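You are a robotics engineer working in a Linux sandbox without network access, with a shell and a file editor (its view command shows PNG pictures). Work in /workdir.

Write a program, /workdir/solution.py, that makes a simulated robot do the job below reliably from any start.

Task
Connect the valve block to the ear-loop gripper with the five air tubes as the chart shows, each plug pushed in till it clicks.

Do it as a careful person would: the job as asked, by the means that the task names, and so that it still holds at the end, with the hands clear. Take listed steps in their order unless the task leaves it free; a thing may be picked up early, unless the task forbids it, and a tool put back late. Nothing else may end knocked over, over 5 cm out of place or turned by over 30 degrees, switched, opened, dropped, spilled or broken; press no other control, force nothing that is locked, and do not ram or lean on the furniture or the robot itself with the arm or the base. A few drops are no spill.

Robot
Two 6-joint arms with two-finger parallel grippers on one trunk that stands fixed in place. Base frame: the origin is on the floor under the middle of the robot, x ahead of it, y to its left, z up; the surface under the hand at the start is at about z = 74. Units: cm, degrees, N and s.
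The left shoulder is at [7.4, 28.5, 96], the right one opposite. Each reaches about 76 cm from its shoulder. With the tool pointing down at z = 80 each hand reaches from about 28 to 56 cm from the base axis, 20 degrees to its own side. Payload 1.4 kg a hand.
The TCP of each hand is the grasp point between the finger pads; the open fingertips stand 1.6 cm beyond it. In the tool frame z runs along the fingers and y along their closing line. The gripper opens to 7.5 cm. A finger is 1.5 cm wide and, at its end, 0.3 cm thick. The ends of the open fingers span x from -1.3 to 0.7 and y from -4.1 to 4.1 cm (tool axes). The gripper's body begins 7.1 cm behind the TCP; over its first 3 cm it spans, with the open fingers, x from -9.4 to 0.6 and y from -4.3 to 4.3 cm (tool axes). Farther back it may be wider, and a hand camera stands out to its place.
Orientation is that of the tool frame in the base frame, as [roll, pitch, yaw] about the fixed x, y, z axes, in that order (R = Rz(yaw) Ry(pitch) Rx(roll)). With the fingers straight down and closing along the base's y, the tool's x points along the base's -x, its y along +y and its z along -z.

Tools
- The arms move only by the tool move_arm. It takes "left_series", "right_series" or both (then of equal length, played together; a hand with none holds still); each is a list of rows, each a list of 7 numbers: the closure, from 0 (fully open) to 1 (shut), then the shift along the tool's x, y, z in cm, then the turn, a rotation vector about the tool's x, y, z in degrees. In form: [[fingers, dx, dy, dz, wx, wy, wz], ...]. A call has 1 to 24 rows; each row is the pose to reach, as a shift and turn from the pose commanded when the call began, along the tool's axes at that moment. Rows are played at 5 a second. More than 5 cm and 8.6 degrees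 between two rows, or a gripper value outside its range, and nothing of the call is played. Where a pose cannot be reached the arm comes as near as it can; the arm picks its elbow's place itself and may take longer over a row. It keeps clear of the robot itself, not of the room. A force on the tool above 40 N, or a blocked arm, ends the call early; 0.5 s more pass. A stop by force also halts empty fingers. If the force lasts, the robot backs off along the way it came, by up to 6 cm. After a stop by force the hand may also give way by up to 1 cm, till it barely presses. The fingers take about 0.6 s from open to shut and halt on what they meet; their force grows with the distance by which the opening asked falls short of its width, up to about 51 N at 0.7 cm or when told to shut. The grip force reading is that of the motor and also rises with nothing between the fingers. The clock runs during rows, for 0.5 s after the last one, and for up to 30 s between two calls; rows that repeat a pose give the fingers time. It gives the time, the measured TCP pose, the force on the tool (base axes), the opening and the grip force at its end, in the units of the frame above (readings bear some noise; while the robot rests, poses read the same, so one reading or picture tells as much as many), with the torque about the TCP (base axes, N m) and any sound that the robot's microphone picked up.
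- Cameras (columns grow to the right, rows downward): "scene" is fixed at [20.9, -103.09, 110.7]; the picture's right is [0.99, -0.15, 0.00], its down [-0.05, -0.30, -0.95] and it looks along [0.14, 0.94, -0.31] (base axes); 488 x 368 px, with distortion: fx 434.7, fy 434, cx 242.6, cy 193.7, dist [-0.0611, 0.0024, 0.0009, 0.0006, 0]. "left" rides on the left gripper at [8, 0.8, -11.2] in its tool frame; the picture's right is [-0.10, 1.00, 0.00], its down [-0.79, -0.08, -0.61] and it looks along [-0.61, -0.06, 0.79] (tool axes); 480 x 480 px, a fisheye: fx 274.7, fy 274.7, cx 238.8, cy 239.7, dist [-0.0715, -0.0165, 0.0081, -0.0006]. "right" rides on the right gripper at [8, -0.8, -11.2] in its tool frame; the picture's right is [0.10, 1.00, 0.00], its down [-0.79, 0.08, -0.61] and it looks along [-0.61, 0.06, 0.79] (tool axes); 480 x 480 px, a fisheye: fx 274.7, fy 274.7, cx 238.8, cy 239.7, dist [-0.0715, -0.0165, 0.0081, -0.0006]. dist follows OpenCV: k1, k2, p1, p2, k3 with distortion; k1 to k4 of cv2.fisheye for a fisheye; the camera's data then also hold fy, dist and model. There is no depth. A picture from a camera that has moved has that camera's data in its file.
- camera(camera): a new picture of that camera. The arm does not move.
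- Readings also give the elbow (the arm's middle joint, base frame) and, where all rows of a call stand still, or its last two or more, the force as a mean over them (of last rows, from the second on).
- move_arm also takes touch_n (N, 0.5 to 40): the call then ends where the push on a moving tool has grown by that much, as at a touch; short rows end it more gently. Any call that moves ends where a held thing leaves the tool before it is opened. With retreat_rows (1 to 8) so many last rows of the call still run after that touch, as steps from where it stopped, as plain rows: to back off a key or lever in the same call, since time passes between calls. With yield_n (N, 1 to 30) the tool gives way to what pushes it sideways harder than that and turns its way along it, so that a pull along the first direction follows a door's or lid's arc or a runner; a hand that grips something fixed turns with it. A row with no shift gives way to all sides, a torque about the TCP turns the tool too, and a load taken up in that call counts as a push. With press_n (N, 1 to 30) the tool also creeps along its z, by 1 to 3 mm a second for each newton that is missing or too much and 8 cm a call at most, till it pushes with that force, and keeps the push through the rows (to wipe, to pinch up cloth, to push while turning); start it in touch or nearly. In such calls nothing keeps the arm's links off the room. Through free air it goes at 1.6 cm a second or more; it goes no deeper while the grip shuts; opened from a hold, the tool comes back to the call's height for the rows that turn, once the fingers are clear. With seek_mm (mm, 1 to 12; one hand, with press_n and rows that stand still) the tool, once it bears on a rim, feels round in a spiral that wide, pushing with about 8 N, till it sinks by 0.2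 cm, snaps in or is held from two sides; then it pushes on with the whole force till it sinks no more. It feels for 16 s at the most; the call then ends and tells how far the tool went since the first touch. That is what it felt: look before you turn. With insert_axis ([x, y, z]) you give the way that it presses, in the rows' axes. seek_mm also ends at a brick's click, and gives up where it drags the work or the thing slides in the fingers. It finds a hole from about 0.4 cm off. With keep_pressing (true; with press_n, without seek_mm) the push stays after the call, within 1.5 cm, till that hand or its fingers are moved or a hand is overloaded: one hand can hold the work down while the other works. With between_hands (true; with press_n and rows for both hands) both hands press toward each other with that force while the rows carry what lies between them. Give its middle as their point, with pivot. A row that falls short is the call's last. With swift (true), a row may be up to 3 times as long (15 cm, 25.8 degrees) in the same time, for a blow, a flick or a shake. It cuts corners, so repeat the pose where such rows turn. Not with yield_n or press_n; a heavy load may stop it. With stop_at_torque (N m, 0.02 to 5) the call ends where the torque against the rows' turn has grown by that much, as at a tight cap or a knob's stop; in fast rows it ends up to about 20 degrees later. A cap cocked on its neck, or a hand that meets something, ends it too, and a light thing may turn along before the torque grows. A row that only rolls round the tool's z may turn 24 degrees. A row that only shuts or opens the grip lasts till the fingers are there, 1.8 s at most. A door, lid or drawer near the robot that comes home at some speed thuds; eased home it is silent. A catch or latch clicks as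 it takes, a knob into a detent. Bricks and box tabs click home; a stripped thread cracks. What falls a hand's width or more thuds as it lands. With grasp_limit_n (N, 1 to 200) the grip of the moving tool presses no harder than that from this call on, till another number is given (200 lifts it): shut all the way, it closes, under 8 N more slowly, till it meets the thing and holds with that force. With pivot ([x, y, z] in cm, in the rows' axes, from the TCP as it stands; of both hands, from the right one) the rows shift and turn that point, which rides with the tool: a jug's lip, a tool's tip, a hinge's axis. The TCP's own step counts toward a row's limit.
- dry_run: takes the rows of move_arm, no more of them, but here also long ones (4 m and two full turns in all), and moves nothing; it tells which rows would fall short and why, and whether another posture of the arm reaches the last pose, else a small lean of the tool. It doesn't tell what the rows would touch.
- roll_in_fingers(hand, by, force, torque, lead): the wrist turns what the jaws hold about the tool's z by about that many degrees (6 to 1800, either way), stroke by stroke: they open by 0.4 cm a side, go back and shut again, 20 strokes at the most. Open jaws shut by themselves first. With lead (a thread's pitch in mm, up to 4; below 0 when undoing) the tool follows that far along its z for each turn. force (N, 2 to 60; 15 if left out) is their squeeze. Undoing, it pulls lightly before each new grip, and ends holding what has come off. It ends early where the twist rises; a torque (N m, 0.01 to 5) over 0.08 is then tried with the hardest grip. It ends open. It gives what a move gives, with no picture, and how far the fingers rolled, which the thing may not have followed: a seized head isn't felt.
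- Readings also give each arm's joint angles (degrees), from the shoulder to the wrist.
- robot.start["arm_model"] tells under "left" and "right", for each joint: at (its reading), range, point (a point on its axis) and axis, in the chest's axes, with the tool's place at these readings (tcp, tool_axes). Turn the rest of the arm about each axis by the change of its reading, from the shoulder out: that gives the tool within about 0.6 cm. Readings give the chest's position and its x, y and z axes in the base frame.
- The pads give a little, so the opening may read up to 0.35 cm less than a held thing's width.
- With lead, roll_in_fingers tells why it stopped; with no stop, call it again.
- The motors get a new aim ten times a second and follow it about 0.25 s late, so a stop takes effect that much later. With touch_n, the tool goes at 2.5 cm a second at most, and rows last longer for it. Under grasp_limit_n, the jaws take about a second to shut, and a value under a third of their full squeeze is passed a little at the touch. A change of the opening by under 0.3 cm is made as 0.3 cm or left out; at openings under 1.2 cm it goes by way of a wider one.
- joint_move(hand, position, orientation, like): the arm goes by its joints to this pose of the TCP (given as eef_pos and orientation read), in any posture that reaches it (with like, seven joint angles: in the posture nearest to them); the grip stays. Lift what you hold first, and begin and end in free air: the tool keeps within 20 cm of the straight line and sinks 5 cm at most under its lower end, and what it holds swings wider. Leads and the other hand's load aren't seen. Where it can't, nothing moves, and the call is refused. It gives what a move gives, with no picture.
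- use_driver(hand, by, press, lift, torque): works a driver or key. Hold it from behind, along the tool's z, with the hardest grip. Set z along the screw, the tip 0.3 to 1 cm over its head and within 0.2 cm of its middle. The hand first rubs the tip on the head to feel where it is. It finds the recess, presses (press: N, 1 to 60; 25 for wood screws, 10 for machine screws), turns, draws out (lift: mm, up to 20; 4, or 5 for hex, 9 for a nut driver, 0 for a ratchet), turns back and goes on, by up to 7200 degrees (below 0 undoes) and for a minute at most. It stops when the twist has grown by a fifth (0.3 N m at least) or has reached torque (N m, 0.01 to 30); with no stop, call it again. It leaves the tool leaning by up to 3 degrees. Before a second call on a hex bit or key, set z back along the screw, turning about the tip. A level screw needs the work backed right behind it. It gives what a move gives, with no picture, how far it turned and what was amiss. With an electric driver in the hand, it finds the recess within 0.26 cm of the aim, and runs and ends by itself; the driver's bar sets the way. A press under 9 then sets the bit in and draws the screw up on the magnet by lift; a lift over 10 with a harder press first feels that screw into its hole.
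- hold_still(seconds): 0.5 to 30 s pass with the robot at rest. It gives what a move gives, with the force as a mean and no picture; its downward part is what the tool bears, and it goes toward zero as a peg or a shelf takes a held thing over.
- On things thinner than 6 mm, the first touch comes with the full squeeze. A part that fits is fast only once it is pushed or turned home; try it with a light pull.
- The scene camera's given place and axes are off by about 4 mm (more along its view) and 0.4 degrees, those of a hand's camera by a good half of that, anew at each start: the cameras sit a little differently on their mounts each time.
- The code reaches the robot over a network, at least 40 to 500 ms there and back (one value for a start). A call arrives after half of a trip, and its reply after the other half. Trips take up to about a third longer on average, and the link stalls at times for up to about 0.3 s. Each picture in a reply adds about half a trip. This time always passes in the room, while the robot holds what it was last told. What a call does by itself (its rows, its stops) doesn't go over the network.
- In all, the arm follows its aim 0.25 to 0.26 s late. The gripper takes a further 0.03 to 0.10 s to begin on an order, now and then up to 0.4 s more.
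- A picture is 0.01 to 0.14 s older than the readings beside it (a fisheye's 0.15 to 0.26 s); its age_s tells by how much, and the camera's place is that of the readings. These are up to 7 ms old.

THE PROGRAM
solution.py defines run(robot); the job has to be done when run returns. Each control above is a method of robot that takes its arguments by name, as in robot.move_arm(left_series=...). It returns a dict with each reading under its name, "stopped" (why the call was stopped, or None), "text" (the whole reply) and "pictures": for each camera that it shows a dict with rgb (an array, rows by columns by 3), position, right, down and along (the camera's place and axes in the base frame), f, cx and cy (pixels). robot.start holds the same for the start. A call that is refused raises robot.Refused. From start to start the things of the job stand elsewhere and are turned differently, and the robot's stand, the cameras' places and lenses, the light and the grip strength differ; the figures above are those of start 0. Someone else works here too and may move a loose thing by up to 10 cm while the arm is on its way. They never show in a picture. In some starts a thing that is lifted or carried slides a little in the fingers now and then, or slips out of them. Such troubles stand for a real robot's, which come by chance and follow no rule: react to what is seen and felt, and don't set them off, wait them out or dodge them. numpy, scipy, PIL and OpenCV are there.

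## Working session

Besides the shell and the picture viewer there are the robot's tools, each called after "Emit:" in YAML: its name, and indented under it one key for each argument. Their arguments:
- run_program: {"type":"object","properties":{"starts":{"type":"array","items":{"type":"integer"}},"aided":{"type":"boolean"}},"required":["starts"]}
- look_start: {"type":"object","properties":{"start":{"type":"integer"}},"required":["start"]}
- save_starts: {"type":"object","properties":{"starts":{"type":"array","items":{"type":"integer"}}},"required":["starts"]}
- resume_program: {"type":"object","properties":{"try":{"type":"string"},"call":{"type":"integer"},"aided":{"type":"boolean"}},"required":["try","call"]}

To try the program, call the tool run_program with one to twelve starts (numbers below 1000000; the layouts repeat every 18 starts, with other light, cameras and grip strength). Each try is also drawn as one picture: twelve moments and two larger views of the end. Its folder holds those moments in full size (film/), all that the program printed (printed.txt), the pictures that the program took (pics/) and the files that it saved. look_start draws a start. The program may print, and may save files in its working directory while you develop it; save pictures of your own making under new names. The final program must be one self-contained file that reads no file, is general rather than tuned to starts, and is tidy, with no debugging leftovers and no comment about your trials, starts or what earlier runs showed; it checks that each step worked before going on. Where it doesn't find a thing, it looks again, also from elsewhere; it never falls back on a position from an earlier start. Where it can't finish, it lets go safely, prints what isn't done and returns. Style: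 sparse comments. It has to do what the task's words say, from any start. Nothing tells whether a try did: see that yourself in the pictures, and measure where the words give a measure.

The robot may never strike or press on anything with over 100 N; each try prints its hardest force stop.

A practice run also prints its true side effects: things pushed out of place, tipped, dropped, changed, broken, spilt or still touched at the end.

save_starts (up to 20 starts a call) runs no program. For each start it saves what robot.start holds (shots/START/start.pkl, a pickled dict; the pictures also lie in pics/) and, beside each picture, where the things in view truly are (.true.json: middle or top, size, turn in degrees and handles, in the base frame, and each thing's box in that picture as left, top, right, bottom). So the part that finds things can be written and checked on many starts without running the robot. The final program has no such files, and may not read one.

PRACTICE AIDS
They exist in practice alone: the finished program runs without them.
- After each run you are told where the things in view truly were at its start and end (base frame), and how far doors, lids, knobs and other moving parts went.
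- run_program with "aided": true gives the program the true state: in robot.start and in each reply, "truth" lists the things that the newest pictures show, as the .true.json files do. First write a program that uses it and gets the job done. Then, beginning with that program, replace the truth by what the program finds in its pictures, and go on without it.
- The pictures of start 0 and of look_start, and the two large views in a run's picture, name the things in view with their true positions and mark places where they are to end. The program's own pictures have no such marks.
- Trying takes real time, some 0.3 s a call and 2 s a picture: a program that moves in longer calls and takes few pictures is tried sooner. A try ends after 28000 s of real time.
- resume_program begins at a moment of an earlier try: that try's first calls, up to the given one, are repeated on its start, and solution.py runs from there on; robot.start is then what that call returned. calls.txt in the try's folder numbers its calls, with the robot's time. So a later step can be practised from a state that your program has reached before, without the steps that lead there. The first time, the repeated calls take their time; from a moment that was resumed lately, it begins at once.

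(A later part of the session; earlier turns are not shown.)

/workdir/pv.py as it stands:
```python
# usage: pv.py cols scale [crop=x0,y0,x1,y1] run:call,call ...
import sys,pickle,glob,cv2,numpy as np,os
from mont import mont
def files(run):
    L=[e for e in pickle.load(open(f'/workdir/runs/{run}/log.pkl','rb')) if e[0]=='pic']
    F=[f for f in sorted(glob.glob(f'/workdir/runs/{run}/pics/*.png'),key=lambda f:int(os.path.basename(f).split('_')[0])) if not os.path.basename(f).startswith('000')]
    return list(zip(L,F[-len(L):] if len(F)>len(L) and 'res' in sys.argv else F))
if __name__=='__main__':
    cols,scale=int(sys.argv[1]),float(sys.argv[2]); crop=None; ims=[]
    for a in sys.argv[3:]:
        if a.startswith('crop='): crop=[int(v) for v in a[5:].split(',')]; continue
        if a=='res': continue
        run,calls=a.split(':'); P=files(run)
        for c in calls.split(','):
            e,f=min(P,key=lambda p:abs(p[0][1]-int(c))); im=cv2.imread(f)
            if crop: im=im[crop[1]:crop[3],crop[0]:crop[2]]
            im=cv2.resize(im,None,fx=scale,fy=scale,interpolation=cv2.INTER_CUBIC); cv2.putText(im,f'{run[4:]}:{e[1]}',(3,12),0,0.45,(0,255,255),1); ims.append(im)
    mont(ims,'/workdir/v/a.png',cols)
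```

```bash
cd /workdir; sed -n 1,430p src/e_job.py
```

```text
class Job:
    SLAB = Box(Pose(np.zeros(3), np.eye(3)), np.array([-20, -43, STAND_FOOT]), np.array([STAND, 43, 86]))

    def __init__(self, robot):
        self.link = Link(robot)
        self.arms = [Arm(self.link, "left", Block("valve")), Arm(self.link, "right", Block("gripper"))]
        self.reset()  #D

    def reset(self):  #D
        self.seated, self.laid = set(), set()
        self.rounds, self.tidied, self.failures = Counter(), Counter(), Counter()
        self.staged, self.detours, self.retaken = Counter(), Counter(), Counter()
        self.edge = STAND
        self.views, self.loose, self.missed, self.busy = [], [], [], []
        self.leashes = {colour: [] for colour in COLOURS}
        self.holding = None

    # ---- moving

    def play(self, plans, pace=1.0, hold=0):
        """Run the arms' aims together."""
        series = {arm: arm.steps(aims, pace) for arm, aims in plans.items()}
        count = max(map(len, series.values())) + hold
        for first in range(0, count, 24):
            part = {arm: (aims + aims[-1:] * count)[first:min(first + 24, count)] for arm, aims in series.items()}
            reply = self.link.call("move_arm", **{f"{arm.side}_series": arm.rows(aims) for arm, aims in part.items()})
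            DBG.move(reply)  #D
            stopped = reply["stopped"] or "would meet" in reply["text"] and "the robot is in its own way"
            for arm, aims in part.items():
                arm.note(reply)
                arm.aim = arm.q if stopped else aims[-1]
            if stopped:
                raise Stop(f"a move was stopped: {stopped}")

    def boxes(self, margin=0.0):
        return [box for arm in self.arms if arm.block.pose for box in arm.block.boxes(margin)]

    def distance(self, points):
        """How far these points keep from the blocks, the chart and the robot's stand."""
        return min(np.maximum(low - pose.local(points), pose.local(points) - high).max(-1).min()
                   for pose, low, high, _ in self.boxes() + [self.SLAB])

    def clearance(self, tool, width=WIDE):
        """The same for the hand, whose body also has to clear the table."""
        hand = hand_points(width)
        points = tool.at(hand)
        return min(self.distance(points), points[hand[:, 2] < -5, 2].min() - TABLE)

    def follow(self, paths, pace=1.0):
        ways = {arm: path[-1] - ([arm.q] + path)[-2] for arm, path in paths.items()}
        self.play({arm: arm.lead(path) for arm, path in paths.items()}, pace)
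        for arm, path in paths.items():
            miss = np.linalg.norm(arm.tool().p - arm.tool(path[-1]).p)
            DBG.lag(arm, path[-1])  #D
            if miss < 3 or not self.holding:
                arm.learn_sag(ways[arm])
            if miss > 3:
                raise Trouble(f"the {arm.side} hand fell short by {miss:.1f} cm")

    def go(self, arm, *poses):
        self.follow({arm: [arm.need(pose) for pose in poses]}, 0.7)

    def route(self, arm, pose):
        """A joint path to this pose, over as much extra height as keeps the hand clear, or else by the perch."""
        goal, here = arm.need(pose), arm.tool()
        room = min(2.5, self.clearance(here), self.clearance(pose)) - 0.3
        floor = min(here.p[2], pose.p[2], TABLE + 8) - 0.5
        rises = ((0, 0), (4, 0), (0, 4), (4, 4), (9, 4), (4, 9), (9, 9), (14, 14))
        for via, (first, last) in itertools.product(([], [self.perch(arm)]), rises):
            stops = [here.moved(UP * first)] * (first > 0) + via + [pose.moved(UP * last)] * (last > 0)
            path = [arm.reach(stop) for stop in stops] + [goal]
            if all(q is not None for q in path):
                tools = (arm.tool(q) for a, b in zip([arm.q] + path, path) for q in np.linspace(a, b, 10))
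                if all(self.clearance(tool) > room and tool.p[2] > floor for tool in tools):
                    return path
        raise Trouble(f"no clear way for the {arm.side} hand")

    def travel(self, goals):
        """Take the hands to these poses. A hand that has none gets out of the way first."""
        for idle in (arm for arm in self.arms if arm not in goals):
            places = [p for arm, pose in goals.items() for p in (pose.p, arm.tool().p)]
            rest = self.perch(idle, outwards=12 * any(abs(p[1] - self.perch(idle).p[1]) < 22 for p in places))
            if np.linalg.norm(idle.tool().p - rest.p) > 3:
                self.follow({idle: self.route(idle, rest)})
        self.follow({arm: self.route(arm, pose) for arm, pose in goals.items()})

    def grip(self, arm, width):
        if width == 0:
            self.busy = [arm]
        arm.open_to(width)
        self.play({arm: [arm.aim]}, hold=3)

    def release(self, arm):
        self.holding = None
        self.grip(arm, NARROW)

    @staticmethod
    def perch(arm, ahead=0, outwards=0, up=0, tilt=0):
        return Pose(np.array([34. + ahead, -6 + (28 + outwards) * arm.sign, 99 + up]), tool_turn(180, -tilt))

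    # ---- finding the blocks

    def prepare(self):
        """Find each block, and calibrate each arm and its camera on it."""
        views = {arm: [arm.view(self.link.start["pictures"][arm.side])] for arm in self.arms}
        for shift in ([0, 0, 0], [-5, 5, 2], [3, -5, 0], [-4, 11, 4], [-4, -11, 4]):
            self.travel({arm: Pose(np.array([41, -9.5 + 14 * arm.sign, 94]) + shift, tool_turn(180, -25))
                         for arm in self.arms})
            for arm in self.arms:
                views[arm].append(arm.look())
                pose = None if arm.block.pose else arm.block.search(views[arm][-1])
                if pose:
                    arm.sight(views[arm][-1], pose)
                    arm.block.pose = pose
                    arm.calibrate_joints()
            if all(arm.block.pose for arm in self.arms):
                break
        else:
            raise Trouble("a block was not found")
        for place, swing, tilt in (([-5, 0, 10], 0, -55), ([-6, 4, 11], -25, -35)):
            self.travel({arm: Pose(arm.block.pose.at(np.multiply(place, [1, arm.sign, 1])),
                                   tool_turn(arm.block.pose.yaw + 180 + swing * arm.sign, tilt)) for arm in self.arms})
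            for arm in self.arms:
                view = arm.look()
                views[arm].append(view)
                pose = arm.block.locate(view, arm.block.pose, 8) or arm.block.search(view)
                if pose:
                    arm.sight(view, pose)
                    arm.calibrate_joints()
        self.travel({arm: self.perch(arm, -4, 0, -6, -6) for arm in self.arms})
        for arm in self.arms:
            views[arm].append(arm.look())
            arm.calibrate_mount(views[arm])
            arm.calibrate_joints()
            view = arm.look()
            arm.calibrate_place(view)
            self.edge = max(self.edge, view.brink() + arm.shift[0] + 1.3)
            print("edge", self.edge)  #D

    # ---- finding the plugs

    def missing(self):
        return [(colour, arm) for arm in self.arms for colour in arm.block.order() if (colour, arm.side) not in self.seated]

    def find(self, colour, arm):
        """Survey the table for the end of this tube that goes to this arm's block, from several places if need be."""
        self.views, seen, outer = [], [], None
        ends = sum(c == colour for c, _ in self.missing())
        for place in ((0, 0, 0, 0), (7, -7, -4, 22), (-4, 9, -2, 0), (7, 8, -4, 22), (-5, -8, -2, 0)):
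            goals = {a: self.perch(a, *place) for a in self.arms}
            goals = {a: pose for a, pose in goals.items()
                     if np.linalg.norm(a.tool().p - pose.p) > 2 and a.reach(pose) is not None}
            if goals:
                self.travel(goals)
            for a in self.arms:
                self.views.append(a.look())
                seen += self.views[-1].plugs([37, a.tool().p[1]], (23, 34), self.boxes(0.5))
            seen = [plug for plug in seen if plug.p[0] > self.edge - 1.8 and self.distance(plug.p) > 0]
            seen = distinct(seen, lambda plug: np.linalg.norm(plug.p - plug.view.camera.p) / 100 - plug.score)
            self.loose = [plug for plug in seen if plug.score > 0.6]
            DBG.survey(self.loose)  #D
            same = [plug for plug in seen if plug.colour == colour][:ends]
            outer = max(same, key=lambda plug: plug.p[1] * arm.sign, default=None)
            if outer and len(same) < ends and level(outer.heading)[1] * arm.sign < 0.7:
                outer = None
            if outer and outer.score > 0.6 and (min(p.score for p in same) > 0.6 or level(outer.heading)[1] * arm.sign > 0.7):
                break
        return outer

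    def refind(self, arm, plug):
        view = arm.look()
        near = view.plugs(plug.p, (13, 13), self.boxes(0.2), [plug.colour])
        for other in near:
            if np.linalg.norm(other.p - plug.p) < 2 and level(other.heading) @ level(plug.heading) < -0.85 \
                    and other.score < plug.score - 0.15:
                other.heading += 180
        DBG.plug(arm, plug, near)  #D
        return min(near, key=lambda other: np.linalg.norm(other.p - plug.p) - 10 * other.score, default=None)

    # ---- picking

    @staticmethod
    def grasp_pose(plug, grasp):
        """The tool's pose with the fingertips down on the table beside the plug."""
        R = tool_turn(plug.heading + grasp.swing, grasp.tilt, grasp.lean)
        R = R @ turn([0, DBG.pick_tilt * (grasp.tilt == TILT), 0])  #D
        tips = box_points([-1.0, -NARROW / 2 - 0.2, 1.6], [0.7, NARROW / 2 + 0.2, 1.6]) @ R.T
        p = plug.p - R @ plug.held_at(grasp)
        if isinstance(plug, Stretch) or not grasp.suits_port:
            p = p + R[:, 2] * (TABLE - p[2] - tips[:, 2].min()) / R[2, 2]
        return Pose(p, R)

    @staticmethod
    def hover(pose):
        return pose.moved(1.5 * UP - 5 * pose.R[:, 2])

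    def feasible(self, arm, plug, grasp, margin=1.0):
        pose = self.grasp_pose(plug, grasp)
        poses = (pose, self.hover(pose))
        return all(self.clearance(p, max(grasp.opening, WIDE)) > 0.6 * margin for p in poses) and \
            all(arm.reach(p, 4 * margin) is not None for p in poses)

    def plugs_under_hand(self, place, grasp):
        """A price for other plugs under the fingers. These push aside what they graze, and stall on the rest."""
        price = 0
        for other in self.loose:
            s, t, _ = (other.p - place.p) @ turn(UP * (place.heading + grasp.swing))
            overlap = grasp.opening / 2 + 1.25 + 0.2 * abs(s) - abs(t)
            if overlap > 0 and -3 - max(grasp.tilt, 0) / 10 < s < 1.5 and other is not place:
                price += 2 if overlap > 0.75 and s > -4.5 else 0.4
        return price

    def tubes_in_the_way(self, plug):
        """Points of the plug's own tube, and of the others by colour. Closer looks overrule the survey."""
        seen = [other.view.tubes_round(other, self.boxes(0.2)) for other in (*plug.earlier, plug)]
        foreign = [(colour, points) for tubes in seen[len(seen) > 1:] for colour, points in tubes.items()]
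        for other in self.loose:
            foreign = [(colour, points[(np.linalg.norm(plug.p + points - other.p, axis=1) > 1.5) | (colour != other.colour)])
                       for colour, points in foreign]
        return seen[0][plug.colour], [(colour, points) for colour, points in foreign if colour != plug.colour]

    def choose(self, arm, plug, detour):
        """The cheapest way to take this plug; the detour is the price of laying it down on its way to the port."""
        own, foreign = self.tubes_in_the_way(plug)
        options = [(price, arm, grasp) for price, grasp in port_grasps()]
        options += [(price + detour + 1.5 * (carrier is not arm), carrier, grasp) for carrier in self.arms
                    for price, grasp in other_grasps(45, (0, 12, -12), (NARROW, TIGHT)) if not grasp.suits_port]

        def within(points, grasp, back, front, inner, outer):
            s, t, _ = (points @ turn(UP * (plug.heading + grasp.swing))).T
            return points[(back < s) & (s < front) & (inner <= np.abs(t)) & (np.abs(t) < outer)]

        @cache
        def rate(grasp):
            half, back = grasp.opening / 2, -1.8 - max(grasp.tilt, 0) / 30
            colour, hits = max(((colour, within(points, grasp, back, 1.8, 0, half + 0.5)) for colour, points in foreign),
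                               key=lambda tube: len(tube[1]))
            tube = (colour, plug.p + min(hits, key=np.linalg.norm)) if len(hits) > 25 else None
            # A finger that comes down on the plug's own tube tips the plug up.
            tipped = grasp.suits_port and len(within(own, grasp, -5, -2.6, half - 0.05, half + 2.5)) > 8
            pinched = bool(tube) * (2 + 3 * grasp.suits_port + len(hits) / 400)
            return self.plugs_under_hand(plug, grasp) + 1.2 * tipped + pinched, tube

        for price, carrier, grasp in sorted(options, key=lambda option: option[0] + rate(option[2]._replace(lean=0))[0]):
            if self.feasible(carrier, plug, grasp):
                print("   choose", carrier.side, tuple(round(float(v), 1) for v in grasp), round(price, 2), rate(grasp._replace(lean=0)), [round(rate(g)[0], 1) for _, g in port_grasps()[:9]])  #D
                return carrier, grasp, rate(grasp._replace(lean=0))[1]
        return None

    def approach(self, arm, plug, detour):
        """Hover over the plug, following it where it was moved, till a closer look bears the choice of grasp out."""
        for _ in range(6):
            choice = self.choose(arm, plug, detour)
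            if choice is None:
                return None
            carrier, pose = choice[0], self.hover(self.grasp_pose(plug, choice[1]))
            tool = carrier.tool()
            if plug.earlier and np.linalg.norm(tool.p - pose.p) < 4 and np.linalg.norm(turn_of(tool.R.T @ pose.R)) < 22:
                return choice
            carrier.open_to(NARROW)
            self.travel({carrier: pose})
            seen = self.refind(carrier, plug)
            if seen is None:
                raise Trouble(f"the {plug.colour} plug is not where it was")
            shift = seen.p - plug.p
            settled = np.linalg.norm(shift) < 2.5 and level(seen.heading) @ level(plug.heading) > 0.97
            plug.earlier = (*plug.earlier, replace(plug)) if settled else ()
            for other in self.loose:
                other.p = other.p + shift * settled
            plug.p, plug.heading, plug.score, plug.view = seen.p, seen.heading, seen.score, seen.view
        raise Trouble(f"the {plug.colour} plug does not stay put")

    def straddle(self, arm, plug, grasp):
        """Lower the open fingers round the plug till they touch the table.

        Returns how far the hand stays above its aim, or None where it does not come to rest in the right place.
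        """
        exact = grasp.suits_port and not isinstance(plug, Stretch)
        back = UP if exact else -self.grasp_pose(plug, grasp).R[:, 2]
        way = arm.run_up(self.grasp_pose(plug, grasp), 2.4 * back)
        trail, height, lead, touched = arm.trail(way), 1.5, 0, False
        axes = turn(UP * (plug.heading + 180 * round(grasp.swing / 180))).T[:2]
        for _ in range(7):
            pose = self.grasp_pose(plug, grasp).moved(height * back + lead * axes[0])
            try:
                self.play({arm: arm.glide(pose, way, trail)}, 0.7)
            except Stop:
                height, touched = height + 0.3, True
                continue
            shift = plug.shift_in(arm.look(), axes)
            if shift is None:
                return None
            plug.p = plug.p + shift @ axes
            error = self.grasp_pose(plug, grasp).p - arm.tool().p
            along, across = axes @ error
            gap = arm.tool().p[2] - pose.p[2]
            print("   glide", round(height, 2), shift, round(float(DBG.front), 2), "err", axes @ error, "gap", gap.round(2), DBG.truth(plug.colour, plug.p))  #D
            if height > 1:
                trail = arm.aim - arm.q
                if np.linalg.norm(error + height * back) < 1.2:
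                    height = arm.touch
            elif gap < 0.09 and height > -1.3 and not touched:
                height -= 0.25
            elif (-0.25 < along < 0.4 if exact else abs(along) < 0.7) and abs(across) < 0.5 \
                    and gap < (0.72 if exact else 1):
                arm.touch = min(height + 0.15 * (gap > 0.3), -0.3)
                return gap
            else:
                # The hand may press down on the tube and so drive the plug ahead of it.
                lead = shift[0] if 0.4 < shift[0] < 1.2 else 0
        return None

    def pick(self, arm, plug, grasp):
        """Returns how far the plug's axis is likely to lie short of its usual depth in the fingers."""
        arm.open_to(grasp.opening)
        gap = self.straddle(arm, plug, grasp)
        pose = self.grasp_pose(plug, grasp)
        if gap is not None:
            self.holding = arm, plug, grasp
            self.grip(arm, 0)
            print("   width", arm.width, arm.tool().p - pose.p, tuple(grasp)[:3], round(grasp.opening, 1))  #D
        self.go(arm, pose.moved(1.5 * UP), self.hover(pose))
        if gap is None:
            raise Trouble(f"the fingers do not get round the {plug.colour} plug")
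        self.check_grip()
        return 0.32 - 0.65 * gap - 0.6 * (arm.width - 1.46)

    def check_grip(self):
        arm, plug, _ = self.holding
        if not 1.05 < arm.width < 1.8:
            raise Trouble(f"the grip on the {plug.colour} plug reads {arm.width} cm")

    # ---- shifting tubes

    def stretches(self, colour, near):
        """Free stretches of this tube in the survey's pictures, the nearest first."""
        found = [spot for view in self.views
                 for spot in view.stretches(colour, [37, view.tool.p[1]], (23, 30), self.boxes(0.5))]
        return sorted(found, key=lambda spot: np.linalg.norm(spot.p - near))

    def drag(self, moves):
        """Pinch a tube at the first of these stretches that a hand gets at, and move it by the shift given with it."""
        for spot, shift in [move for move in moves if self.may_drag(*move)][:50]:
            places = (spot, replace(spot, p=spot.p + shift))
            arms = sorted((arm for arm in self.arms if abs(arm.points[0, 1] - spot.p[1]) < 42),
                          key=lambda arm: abs(arm.points[0, 1] - spot.p[1]))
            for arm, (_, grasp) in itertools.product(arms, other_grasps(60, [0], [NARROW])):
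                if all(not self.plugs_under_hand(place, grasp) and self.feasible(arm, place, grasp) for place in places):
                    print("   drag", spot.colour, spot.p[:2], round(spot.heading), shift[:2], arm.side, tuple(grasp)[:3])  #D
                    self.missed.append(spot.p)
                    self.pinch(arm, spot, grasp, shift)
                    self.missed.pop()
                    return True
        return False

    def may_drag(self, spot, shift):
        """Not where that failed before, next to a plug, towards the edge or away from where the tube is plugged in."""
        goal = spot.p + shift
        ports = [arm.block.pose.at(arm.block.port_of(spot.colour)) for arm in self.arms
                 if (spot.colour, arm.side) in self.seated]
        return (goal[0] > min(self.edge + 4, spot.p[0])
                and all(np.linalg.norm(spot.p - p) > 3 for p in self.missed)
                and all(np.linalg.norm(spot.p - plug.p) > 4 for plug in self.loose)
                and all(np.linalg.norm(goal - p) - np.linalg.norm(spot.p - p) < 3 + np.linalg.norm(spot.p - p) / 8 for p in ports))

    def pinch(self, arm, spot, grasp, shift):
        arm.open_to(grasp.opening)
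        self.travel({arm: self.hover(self.grasp_pose(spot, grasp))})
        near = arm.look().stretches(spot.colour, spot.p, (4, 4), self.boxes(0.2))
        if near:
            seen = min(near, key=lambda other: np.linalg.norm(other.p - spot.p))
            across = level(seen.heading + 90)
            spot.p = spot.p + across * ((seen.p - spot.p) @ across)
        if self.straddle(arm, spot, grasp) is None:
            raise Trouble(f"the fingers do not get round the {spot.colour} tube")
        pose = self.grasp_pose(spot, grasp)
        try:
            self.grip(arm, 0)
            print("   pinched", len(near), arm.width, arm.tool().p - pose.p)  #D
            if not 0.05 < arm.width < 0.6:
                raise Trouble(f"the fingers missed the {spot.colour} tube")
            for step in np.linspace(0, shift, int(np.linalg.norm(shift) / 3.2) + 2)[1:]:
                self.go(arm, pose.moved(1.8 * UP + step - unit(shift)), pose.moved(1.8 * UP + step))
                if np.linalg.norm(arm.tool().p - pose.p - 1.8 * UP - step) > 1.8:
                    raise Trouble(f"the {spot.colour} tube is taut")
            self.go(arm, pose.moved(0.6 * UP + shift))
        finally:
            self.grip(arm, NARROW)
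        self.go(arm, self.hover(pose.moved(shift)))

    def make_room(self, plug, colour, place):
        """Move the tube that is in the way away from the plug, or else the plug's own tube away from it."""
        self.tidied[plug.colour] += 1
        moves = []
        for tube, sense, near in ((colour, 1, place), (plug.colour, -1, plug.p)):
            for spot in self.stretches(tube, near):
                across, distance = level(spot.heading + 90), np.linalg.norm(spot.p - near)
                shift = across * np.copysign(4 + 0.2 * distance, sense * (place - plug.p) @ across)
                moves.append((distance + 5 * ((sense < 0) == self.tidied[plug.colour] % 2), spot, shift))
        return self.drag([move[1:] for move in sorted(moves, key=lambda move: move[0]) if move[0] < 22])

    def rake(self, plug, way):
        """Slide a plug out from beside a block or the stand, with the shut fingertips trailing behind it."""
        options = []
        turns = [(180, TILT, 0), *itertools.product((90, 270), (0, TILT), (20, -20, 28, -28))]
        for arm, (heading, tilt, lean), behind in itertools.product(self.arms, turns, (1.0, 0.7, 0.4)):
            R = tool_turn(heading, tilt, lean)
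            pose = Pose(plug.p - behind * unit(way) - R @ [-1.0 if tilt else -0.15, 0, 1.6], R)
            back = 2.4 * (UP if lean else -R[:, 2])
            poses = (pose, pose.moved(back), self.hover(pose), pose.moved(way))
            gap = min(self.clearance(p, 0) for p in poses)
            if R[:, 2] @ way < 0 and gap > -0.4 and all(arm.reach(p, 4) is not None for p in poses):
                merit = min(gap, 1.5) + 3 * min(gap, 0.3) + 2 * behind - abs(arm.points[0, 1] - plug.p[1]) / 20
                options.append((merit, arm, pose, back))
        if not options or any(np.linalg.norm(plug.p - p) < 1.5 for p in self.missed):
            return False
        _, arm, pose, back = max(options, key=lambda option: option[0])
        self.missed.append(plug.p)
        arm.open_to(NARROW)
        self.travel({arm: self.hover(pose)})
        seen = self.refind(arm, plug) or plug
        print("   rake", arm.side, plug.p, seen.p, pose.p, round(pose.yaw), pose.R[:, 2], way, arm.touch, self.clearance(pose, 0))  #D
        if np.linalg.norm(seen.p - plug.p) < 2.5:
            pose = pose.moved(seen.p - plug.p + UP * arm.touch)
            run_up = arm.run_up(pose, back)
            arm.open_to(0)
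            self.play({arm: arm.glide(pose.moved(back), run_up, arm.trail(run_up))}, 0.7)
            self.play({arm: arm.glide(pose, run_up, arm.aim - arm.q)}, 0.7)
            print("   down", arm.tool().p - pose.p, arm.look() and DBG.truth(plug.colour, plug.p))  #D
            self.play({arm: arm.lead([arm.need(pose.moved(way))])}, 0.3)
```

```bash
cd /workdir; sed -n 431,850p src/e_job.py
```

```text
            print("   raked", arm.tool().p - pose.p, arm.look() and DBG.truth(plug.colour, plug.p))  #D
            self.go(arm, self.hover(pose.moved(way)))
        return True

    def pull_out(self, colour, arm, plug, within=np.inf):
        """Get a plug that is hidden or hard to get at towards the middle of the table, directly or by its tube."""
        middle = (self.edge + 5 + arm.block.pose.p[0] - FRONT) / 2
        near = plug.p if plug else np.array([middle, arm.block.pose.p[1] + 12 * arm.sign, TABLE])
        if abs(near[0] - middle) > 5 and self.rake(plug, np.array([np.copysign(5, middle - near[0]), 0, 0])):
            return True
        moves = []
        for spot in self.stretches(colour, near):
            ahead = np.copysign(np.clip(1.5 * abs(middle - spot.p[0]), 5, 9), middle - (plug or spot).p[0])
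            moves.append((spot, np.array([ahead, 0 if plug else 5 * arm.sign, 0])))
        return self.drag([move for move in moves if np.linalg.norm(move[0].p - near) < within])

    @staticmethod
    def overhung(colour, arm, points):
        """Whether these points lie where the tubes that go into the block before this one come to hang."""
        x, y, _ = (arm.block.pose.local(points) - arm.block.port_of(colour)).T
        return (colour != arm.block.order()[0]) & (x.T > -FRONT - 13) & (y.T * arm.sign < -PITCH / 2)

    def exposed(self, colour, arm):
        """A plug to move before this one is plugged in, and its arm: it might slide off the table or get covered."""
        for plug in self.loose:
            owners = [a for c, a in self.missing() if c == plug.colour]
            owner = max(owners, key=lambda a: level(plug.heading)[1] * a.sign, default=None)
            if owner and self.staged[plug.colour, owner] < 2:
                order = owner.block.order()
                waits = owner is arm and order.index(plug.colour) > order.index(colour)
                if plug.p[0] < self.edge + 0.8 or waits and self.overhung(plug.colour, owner, plug.p):
                    return plug, owner
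        return None

    def stage(self, plug, arm):
        self.staged[plug.colour, arm] += 1
        print("== stage", plug.colour, arm.side, plug.p[:2], plug.heading)  #D
        choice = self.approach(arm, plug, 0)
        if choice:
            self.pick(choice[0], plug, choice[1])
            self.lay_down(arm)
        elif self.pull_out(plug.colour, arm, plug, 16):
            self.staged[plug.colour, arm] -= 0.5

    # ---- laying down

    def free_spot(self, arm, plug, carrier, grasp):
        """A bare place nearby from which this arm can take the plug to its port."""
        step = 0.25
        grid = plane(np.array([34., -10., TABLE + 0.3]), [1, 0, 0], [0, 1, 0], 22, 52, step)
        bare, nearest = np.zeros(grid.shape[:2], np.uint8), np.full(grid.shape[:2], np.inf)
        for view in self.views:
            distance = np.linalg.norm(grid - view.camera.p, axis=2)
            use = (view.sample(view.table_part(self.boxes()), grid) > 0.9) & (distance < nearest)
            bare[use], nearest[use] = view.sample(view.tints[-1], grid)[use] < 0.8, distance[use]
        room = cv2.distanceTransform(bare * (grid[..., 0] > self.edge), cv2.DIST_L2, 5) * step
        room = cv2.erode(room, np.ones((1, 17), np.uint8))
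        # A plug that had to be laid down before goes farther out, which pulls its tube straight.
        inwards = (plug.p[1] - grid[..., 1]) * arm.sign + 7 * ((plug.colour, arm) in self.laid)
        cost = np.linalg.norm(grid - plug.p, axis=2) + 1.5 * np.maximum(0, inwards)
        cost += 12 * np.maximum(0, 3.5 - room) + 100 * (room < 2) + 20 * self.overhung(plug.colour, arm, grid)
        for other in self.loose:
            cost += 8 * (other is not plug) * np.all(np.abs(grid - other.p) < [4.5, 8, 2], axis=2)
        for other in self.arms:
            if (plug.colour, other.side) in self.seated:
                port = other.block.pose.at(other.block.port_of(plug.colour))
                cost += 10 * np.maximum(0, np.linalg.norm(grid - port, axis=2) - 44)
        for limit, outwards in self.leashes[plug.colour]:
            cost += 10 * np.maximum(0, (grid - limit) @ outwards + 3)
        places, cost = grid[::6, ::6].reshape(-1, 3), cost[::6, ::6].ravel()
        # A bent tube turns its plug back to where it pointed, so that heading should be in reach there too.
        for headings, count in (([plug.heading], 60), ([], 300)):
            for k in np.argsort(cost)[:count]:
                spot, *sprung = (Plug(plug.colour, np.r_[places[k, :2], LYING], heading, 1, None)
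                                 for heading in [90 * arm.sign] + headings)
                if self.feasible(arm, spot, Grasp(), 2.5) and self.feasible(carrier, spot, grasp) \
                        and all(any(self.feasible(arm, other, Grasp(swing), 1.5) for swing in (0, 9, -9, 17, -17))
                                for other in sprung):
                    return spot
        return None

    def lay_down(self, arm):
        """Lay the held plug on a free spot, for this arm to take, or else back where it was."""
        carrier, plug, grasp = self.holding
        straight = grasp._replace(swing=180 * round(grasp.swing / 180))
        for tries_left in (2, 1, 0):
            spot = tries_left and self.free_spot(arm, plug, carrier, straight)
            pose = self.grasp_pose(spot, straight) if spot else self.grasp_pose(plug, grasp)
            print("   lay", pose.p, bool(spot))  #D
            try:
                self.travel({carrier: self.hover(pose)})
                break
            except Trouble:
                if not spot:
                    raise
                short = (self.hover(pose).p - carrier.tool().p) * [1, 1, 0]
                self.leashes[plug.colour].append((spot.p - short, unit(short)))
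        self.play({carrier: carrier.lead([carrier.need(pose.moved(UP * h)) for h in (1.3, 0)])}, 0.5)
        self.release(carrier)
        self.laid.add((plug.colour, arm))
        self.go(carrier, pose.moved(1.5 * UP), self.hover(pose))

    # ---- plugging in

    def stem_tip(self, arm, view, colour):
        """Where the held plug's stem ends, in the tool frame; None where the plug does not show in the fingers."""
        shift = view.front_shift(colour, view.tool.at(HELD), view.tool.R @ AXIS, view.tool.R[:, 1], 0.72, 0.3)
        print("   held", shift, round(float(DBG.front), 2))  #D
        if shift is None:
            return None
        if not -0.5 < shift[0] < (0.6 if self.rounds[colour, arm] < 3 else 0.9):
            raise Trouble(f"the {colour} plug sits badly in the fingers")
        return HELD + AXIS * (shift[0] + STEM_TIP)

    def enter(self, arm, port, stem, tilt, expected):
        """Feel for the port's mouth with the stem's tip. How deep the plug sits in the fingers does not show."""
        self.retaken[port.colour, arm] = 2
        way = arm.run_up(port.pose(stem, [0, 0, 0], tilt), 2.4 * UP)
        trail, lead = arm.trail(way), 0.1
        places = np.arange(-1.2, 1.25, 0.05)
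        odds = 1 / (1 + ((places - expected) / 0.2) ** 2)
        for _ in range(10):
            place = places[np.convolve(odds, np.hanning(11), "same").argmax()]
            self.play({arm: arm.glide(port.pose(stem, [place - lead, 0, 0.8], tilt), way, trail)}, 0.7)
            self.check_grip()
            if port.measure(stem)[2] < 0.15:
                trail = trail - way / 3
                continue
            trail = arm.aim - arm.q
            aims = arm.glide(port.pose(stem, [place - lead, 0, -0.35], tilt), way, trail)
            self.play({arm: aims + [aims[-1] + arm.pressing(force) for force in (0, 1.5, 3, 5, 7)]}, 0.7)
            print("   aim", round(place, 2), round(lead, 2))  #D
            self.check_grip()
            tip = port.measure(stem)
            if tip[2] < -0.3:
                return tip
            # A tip that misses slides a little way on; one that has sunk a little is on the mouth's chamfer.
            near = np.exp(-(np.hypot(places - tip[0] + 0.1, tip[1]) / 0.35) ** 4)
            odds *= 0.4 + near if tip[2] < -0.11 else 1.05 - near
            lead = np.clip(lead + 0.5 * (tip[0] - 0.15 - place), -0.3, 0.5)
            self.play({arm: [aims[-1]]}, 0.7)
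        raise Trouble(f"the {port.colour} plug does not find its port")

    @property
    def clicked(self):
        return self.link.clicks > 0

    def push(self, arm, pose):
        """Press harder and harder till the plug clicks, and then pull lightly."""
        home, limit = arm.need(pose) + arm.sag, arm.strongest_push()
        aims = [home]
        with suppress(Stop):
            for force in [*range(15, limit - 1, 5), limit]:
                self.play({arm: aims + [home + arm.pressing(force)]}, 0.5, 2)
                aims = []
                print("   push", force, "of", limit, arm.tool().p - arm.tool(home).p)  #D
                if self.clicked:
                    break
        clicked = self.clicked
        self.play({arm: [home - arm.pressing(2.5 * clicked)]}, 0.8, 1)
        if self.clicked and not clicked:
            self.push(arm, pose)

    def seat(self, arm, port, stem, tilts, enough, needed):
        """Push the plug home, or deep enough, and return its depth. One that is askew jams till it is tilted back."""
        for tilt in tilts:
            pose = port.pose(port.point(-0.45 * UP), -UP * (0.45 + STEM + port.offset(stem)[2]), tilt)
            if arm.reach(pose) is not None:
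                print("   seat", tilt)  #D
                self.push(arm, pose)
                if port.measure(stem)[2] < -enough or self.clicked:
                    break
        if port.offset(stem)[2] > -needed and not self.clicked:
            raise Trouble(f"the {port.colour} plug jams in its port")
        return -port.offset(stem)[2]

    def regrip(self, arm, port, depth):
        """Take a plug that stands in its port higher up and more steeply, which gives more force.

        Returns the tool's tilt and the stem's tip in the tool frame.
        """
        edge = np.array([0.1, 0, 1.6])
        for tilt in (60, 52, 44, TILT):
            grip = UP * (STEM - depth + 0.85 + 0.6 * np.cos(np.radians(tilt)))
            if all(arm.reach(port.pose(edge, grip + UP * z, tilt), 3) is not None for z in (-0.6, 5)):
                break
        print("   regrip", tilt, depth)  #D
        self.release(arm)
        self.go(arm, port.pose(edge, grip + UP, tilt))
        way = arm.run_up(port.pose(edge, grip, tilt), 2.0 * UP)
        trail = arm.trail(way)
        port.measure(edge)
        for _ in range(3):
            self.play({arm: arm.glide(port.pose(edge, grip, tilt), way, trail)}, 0.7)
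            trail, miss = arm.aim - arm.q, np.abs(port.measure(edge) - grip).max()
            if miss < 0.3:
                break
            if miss > 1.3:
                raise Trouble(f"the fingers do not get round the {port.colour} plug in its port")
        in_front = port.frame.at(port.place + [-12, 0, LYING - BLOCK_TOP])
        self.holding = arm, Plug(port.colour, in_front, 90 * arm.sign, 1, None), Grasp()
        self.grip(arm, 0)
        self.check_grip()
        port.measure(edge)
        return tilt, port.point(-depth * UP)

    def withdraw(self, arm):
        """Lift the hand, with more and more force as long as something holds it back."""
        low = arm.tool()
        raised = next((q for q in (arm.reach(low.moved(UP * h)) for h in (3.5, 2.5, 2)) if q is not None), arm.q)
        with suppress(Stop):
            for force in (0, 4, 8, 12, 16):
                self.play({arm: [raised + arm.sag - arm.pressing(force)]}, 0.5, 1)
                print("   pull", force, arm.tool().p - low.p)  #D
                if arm.tool().p[2] > low.p[2] + 1.6:
                    break
        self.play({arm: [raised + arm.sag]}, 0.5, 1)

    def sweep(self, arm, port, stem, tilt, side):
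        """Rake a tube that lies at the port off the block's top, with the held plug's stem."""
        way = ([0.9, 0.6, 2.5], [1.0, 0.6, -0.1], [-2, 0.7, -0.1], [-4.5, 1.5, -0.1], [-6, 2.5, -1.2], [-6, 2.5, 4], [-1, 0, 4])
        self.follow({arm: [arm.need(port.pose(stem, np.multiply(p, [1, side, 1]), tilt)) for p in way]}, 0.3)
        port.measure(stem)

    def rises(self, arm, colours):
        """How far these plugs stand above their seats. A tube in the line of sight reads too high, so look again."""
        here, rises = arm.tool(), dict.fromkeys(colours, np.nan)
        for aside in (0, 4, -4):
            if aside and arm.reach(here.moved([0, aside, 1])) is not None:
                self.go(arm, here.moved([0, aside, 1]))
            view = arm.look()
            pose = arm.block.locate(view, arm.block.pose)
            if pose:
                rises = {colour: np.fmin(rise, arm.block.rise(view, pose, colour)) for colour, rise in rises.items()}
                print("   rises", {c: round(float(r), 2) for c, r in rises.items()}, [DBG.truth(c, view.tool.p)[5:] for c in rises])  #D
                if all(rise < PLAY for rise in rises.values()):
                    break
        return rises

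    def let_go(self, arm, port):
        self.release(arm)
        self.go(arm, *(arm.tool().moved(port.frame.R @ way) for way in ([-2.5, 0, 1], [-6, 0, 8])))

    def settle(self, arm, port):
        """See whether the plug in this port is home. One that stays high has a tube under it, which is raked away."""
        for side in (1, -1, 0):
            rise = np.nan_to_num(self.rises(arm, [port.colour])[port.colour], nan=0 if self.clicked else 0.4)
            if self.clicked and (rise < PLAY or not side):
                break
            port.measure(HELD)
            tilt, stem = self.regrip(arm, port, STEM - rise)
            if not side:
                raise Trouble(f"the {port.colour} plug does not go home")
            self.withdraw(arm)
            self.link.clicks = int(port.measure(stem)[2] < 0)
            if not self.clicked:
                self.sweep(arm, port, stem, tilt, side * arm.sign)
                self.enter(arm, port, stem, tilt, 0)
            self.seat(arm, port, stem, tilt + SWAYS, STEM + 1, 0.9)
            self.let_go(arm, port)
        self.seated.add((port.colour, arm.side))
        self.link.clicks = 0

    def insert(self, arm, colour, expected):
        port, stem = Port(arm, colour), self.stem_tip(arm, arm.look(), colour)
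        if stem is None:
            raise Trouble(f"the {colour} plug does not show in the fingers")
        self.travel({arm: port.pose(stem, [-1, 0, 5])})
        self.check_grip()
        port.measure(stem)
        if (again := self.stem_tip(arm, port.view, colour)) is not None:
            stem = again
        misfit = self.enter(arm, port, stem, TILT, expected + np.median(arm.misfits))[0] - expected
        side = 1 if misfit < np.median(arm.misfits) else -1
        print("   misfit", round(misfit, 2), "expected", round(expected, 2), "usual", np.median(arm.misfits).round(2))  #D
        arm.misfits.append(misfit)
        depth = self.seat(arm, port, stem, TILT + side * np.array([0, 7, -7]), 0.82, 0.65)
        if not self.clicked:
            tilt, stem = self.regrip(arm, port, depth)
            self.seat(arm, port, stem, tilt + side * SWAYS, 1.12, 0.9)
        self.let_go(arm, port)
        self.settle(arm, port)

    # ---- the whole job

    def connect(self, colour, arm, plug):
        """Plug in this end of the tube, or take a step that makes that possible."""
        pair = colour, arm
        if (plug is None or plug.score < 0.6) and self.retaken[pair] > 0 and not self.seen_empty(*pair):
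            return self.take_up(*pair)
        detour = 1 + 0.7 * self.detours[pair] - 2 * self.failures[colour]
        choice = plug and self.failures[colour] < 2 and self.approach(arm, plug, detour)
        if not choice:
            self.failures[colour] = 0
            if not self.pull_out(colour, arm, plug):
                self.missed.clear()
                self.rounds[pair] += 2
                raise Trouble(f"no hand gets at the {colour} plug for the {arm.block.kind} block")
            return None
        carrier, grasp, tube = choice
        if tube and self.tidied[colour] < 2 and self.make_room(plug, *tube):
            return None
        self.tidied[colour] = 0
        expected = self.pick(carrier, plug, grasp)
        self.failures[colour] = 0
        self.detours[pair] = 0 if grasp.suits_port else self.detours[pair] + 1
        return self.insert(arm, colour, expected) if grasp.suits_port else self.lay_down(arm)

    def seen_empty(self, colour, arm):
        return any(arm.block.is_empty(view, colour) for view in self.views[self.arms.index(arm)::2])

    def take_up(self, colour, arm):
        """Go on with a plug that was left standing in its port."""
        self.retaken[colour, arm] -= 1
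        port = Port(arm, colour)
        self.travel({arm: port.pose(HELD, [-6, 0, 9])})
        self.settle(arm, port)

    def recover(self, arm):
        """Back off from where a step failed, and put down what is still held."""
        for a in self.arms:
            if a.tool().p[2] < BLOCK_TOP + 6:
                with suppress(Trouble):
                    self.withdraw(a)
        for _ in range(2):
            if self.holding and self.holding[0].width > 0.1:
                with suppress(Trouble):
                    self.lay_down(arm)
        if self.holding:
            with suppress(Trouble):
                self.release(self.holding[0])

    def rest(self):
        """Take the hands clear. A tube that is caught behind the fingers drops out when they open all the way."""
        for _ in range(3):
            for arm in self.busy:
                with suppress(Trouble):
                    self.travel({arm: self.perch(arm, -5, -4, -8)})
                self.grip(arm, 7.5)
            for arm in self.arms:
                arm.open_to(NARROW)
            with suppress(Trouble):
                self.travel({arm: self.perch(arm) for arm in self.arms})
            self.busy = [arm for arm in self.arms if np.linalg.norm(arm.tool().p - self.perch(arm).p) > 1.5]
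            if not self.busy:
                break
            print("   held back", [a.side for a in self.busy])  #D
            self.recover(self.busy[0])

    def check(self):
        """Look whether a plug has come out again."""
        self.rest()
        self.views = [arm.look() for arm in self.arms]
        self.seated -= {(colour, arm.side) for arm in self.arms for colour in COLOURS if self.seen_empty(colour, arm)}

    def inspect(self, arm):
        """Look along the block for plugs that have crept up since they were pushed in."""
        self.travel({arm: Port(arm, arm.block.order()[2]).pose(HELD, [-6, 0, 10])})
        for colour, rise in self.rises(arm, [colour for colour, side in self.seated if side == arm.side]).items():
            if rise > PLAY:
                self.seated.discard((colour, arm.side))
                self.link.clicks = 1
                self.take_up(colour, arm)

    def attempt(self, colour, arm):
        self.link.clicks = 0
        self.rounds[colour, arm] += 1
        try:
            self.rest()
            plug = self.find(colour, arm)
            DBG.task(self, arm, plug, colour)  #D
            exposed = self.exposed(colour, arm)
            if exposed:
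                self.rounds[colour, arm] -= 1
                colour, arm = exposed[0].colour, exposed[1]
                self.stage(*exposed)
            else:
                self.connect(colour, arm, plug)
        except Trouble as trouble:
            print("Trying again:", trouble)
            self.failures[colour] += 1
            self.recover(arm)
        if self.link.clicks < 0:
            before = len(self.seated)
            self.check()
            if len(self.seated) == before:
                self.seated -= {(colour, other.side) for other in self.arms}

    def work(self):
        self.prepare()
        for patience in (12, 20, 28):
            while pair := next((pair for pair in self.missing() if self.rounds[pair] < patience), None):
                if sum(self.rounds.values()) > DBG.rounds: return self.check()  #D
                self.attempt(*pair)
            for arm in self.arms if patience == 12 else ():
                try:
                    self.inspect(arm)
                except Trouble:
                    self.recover(arm)
            self.check()
            if not self.missing():
                break


def run(robot):
    job = Job(robot)
    DBG.begin(job)  #D
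    try:
        job.work()
    except Trouble as trouble:
        print("Stopped:", trouble)
    finally:  #D
        DBG.end(job)  #D
    for colour, arm in job.missing():
        print(f"Not done: the {colour} tube at the {arm.block.kind} block")
```

```bash
cd /workdir; cat off.py; cat lg.py; cat ed.py; python3 lg.py 027_start139 465 480 . | cut -c1-220; ls -d runs/* tries/* 2>/dev/null | tail -5; ls
```

```text
import pickle,json,glob,os,cv2,numpy as np
from solution import *
from builtins import print
from pv import files
def job_of(run,call=9999):
    s=int(run.split('start')[1])
    class R: start=pickle.load(open(f'/workdir/shots/{s%18}/start.pkl','rb'))
    J=Job(R); L=pickle.load(open(f'/workdir/runs/{run}/log.pkl','rb'))
    S=[e for e in L if e[0]=='state']; S=([e for e in S if e[1]<=call] or S[:1])[-1]; d=pickle.loads(S[2]); J.seated=d['seated']
    for a,s in zip(J.arms,d['arms']):
        for k,v in s.items():
            if k not in ('home','mount','block'): setattr(a,k,v)
        a.home,a.mount,a.block.pose=Pose(*s['home']),Pose(*s['mount']),Pose(*s['block'])
    return J
def view_of(J,e,f):
    arm=J.arms[e[2]=='right']; arm.q,arm.offset,arm.width=e[3],e[4],e[5]; arm.mount=Pose(*e[6]); arm.finger_shift=e[7]
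    d=json.load(open(f[:-3]+'json')); d['rgb']=cv2.imread(f)[...,::-1]
    return arm,arm.view(d)
def get(run,call):
    J=job_of(run,call); e,f=min(files(run),key=lambda p:abs(p[0][1]-call)); return (J,)+view_of(J,e,f)+(e[8],)
import sys,re
run=sys.argv[1]; a=int(sys.argv[2]) if len(sys.argv)>2 else 0; b=int(sys.argv[3]) if len(sys.argv)>3 else 9999; pat=sys.argv[4] if len(sys.argv)>4 else '.'
for l in open(f'/workdir/runs/{run}/log.txt'):
    m=re.match(r'\[(\d+)\]',l)
    if m and a<=int(m[1])<=b and re.search(pat,l) and "None ['stops so far" not in l: print(re.sub(r' +',' ',l.rstrip()).replace('[ ','[').replace(' ]',']')[:170])
def sub(path,old,new,count=1):
    s=open(path).read(); assert s.count(old)>=1,(path,old[:60]); assert count!=1 or s.count(old)==1,('multi',old[:60]); open(path,'w').write(s.replace(old,new))
def between(path,a,b,new):
    s=open(path).read(); i=s.index(a); j=s.index(b,i+len(a)) if b else len(s); open(path,'w').write(s[:i]+new+s[j:])
A,B,C,D,E_=[f'/workdir/src/{n}.py' for n in ('a_base','b_view','c_block','d_arm','e_job')]
[465] survey bla(39 -19 224) gre(41 -39 262) yel(31 -30 284)
[465] == black right at [38.6 -18.83] 224.0 t=667.2 real=1859
[465] choose right (0.0, 0.0, 0.0, 2.7) 1.76 (0.0, None) [0.0, 0.0, 0.0, 0.0, 0.0, 0.0, 0.0, 0.0, 0.0]
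[467] see [([38.78, -18.68], 226, 1.0, [2.7, -0.18])] true [38.2, -19.2, 74.7] 135.0 90
[467] choose right (0.0, 0.0, 0.0, 2.7) 1.76 (0.0, None) [0.0, 2.1, 0.0, 0.0, 2.1, 0.0, 0.0, 2.1, 0.0]
[469] glide 1.5 [0.36 -0.16] 0.81 err [-0.05 -0.13] gap -0.17 true [38.2, -19.2, 74.7] 135.0 90
[471] glide -0.35 [0.11 -0.86] 0.72 err [0.23 -0.96] gap 0.19 true [38.2, -19.2, 74.7] 135.0 90
[473] glide -0.35 [0.18 0.9] 0.57 err [0.27 0.77] gap 0.16 true [38.1, -19.1, 74.7] 135.0 90
[475] glide -0.35 [-0.03 -0.9] 0.65 err [0.07 -1.03] gap 0.2 true [38.1, -19.1, 74.7] 134.0 90
[477] glide -0.35 [0.08 0.9] 0.62 err [0.18 0.83] gap 0.15 true [38.0, -19.1, 74.7] 134.0 90
[479] glide -0.35 [-0.03 -0.9] 0.63 err [0.04 -1.02] gap 0.19 true [38.0, -19.1, 74.7] 134.0 90
runs/027_start136
runs/027_start138
runs/027_start139
runs/027_start142
runs/028_start139
__pycache__
_res.py
arm.py
blk0.pkl
blk0.py
blk1.pkl
blk1.py
blk2.pkl
blk2.py
build.py
cal1.pkl
cal1.py
cal2.py
cam.py
dev.py
e1.py
e19.py
e2.py
e20.py
e3.py
e4.py
ed.py
exp1.py
geo1.py
geo2.py
kin.py
lg.py
lim.py
mont.py
mv.py
off.py
p1.py
p2.py
p3.py
p4.py
pics
ports.pkl
pv.py
res.py
runs
seated.pkl
shots
solution.py
src
src_009
src_014
src_015
src_018
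src_019
src_022
src_023
src_027
src_028
start0
stiff.py
stiff2.py
t1.py
t10.py
t11.py
t12.py
t13.py
t14.py
t15.py
t16.py
t17.py
t2.py
t20.py
t21.py
t22.py
t23.py
t24.py
t25.pkl
t25.py
t26.py
t27.py
t28.py
t29.py
t3.py
t30.py
t31.py
t32.py
t33.py
t34.py
t35.py
t35a.pkl
t35b.pkl
t36.py
t37.py
t4.py
t4b.py
t5.py
t6.py
t7.py
t8.py
t9.py
v
x1.py
x2.py
x3.py
x_few.py
x_hook.py
x_rake.py
```

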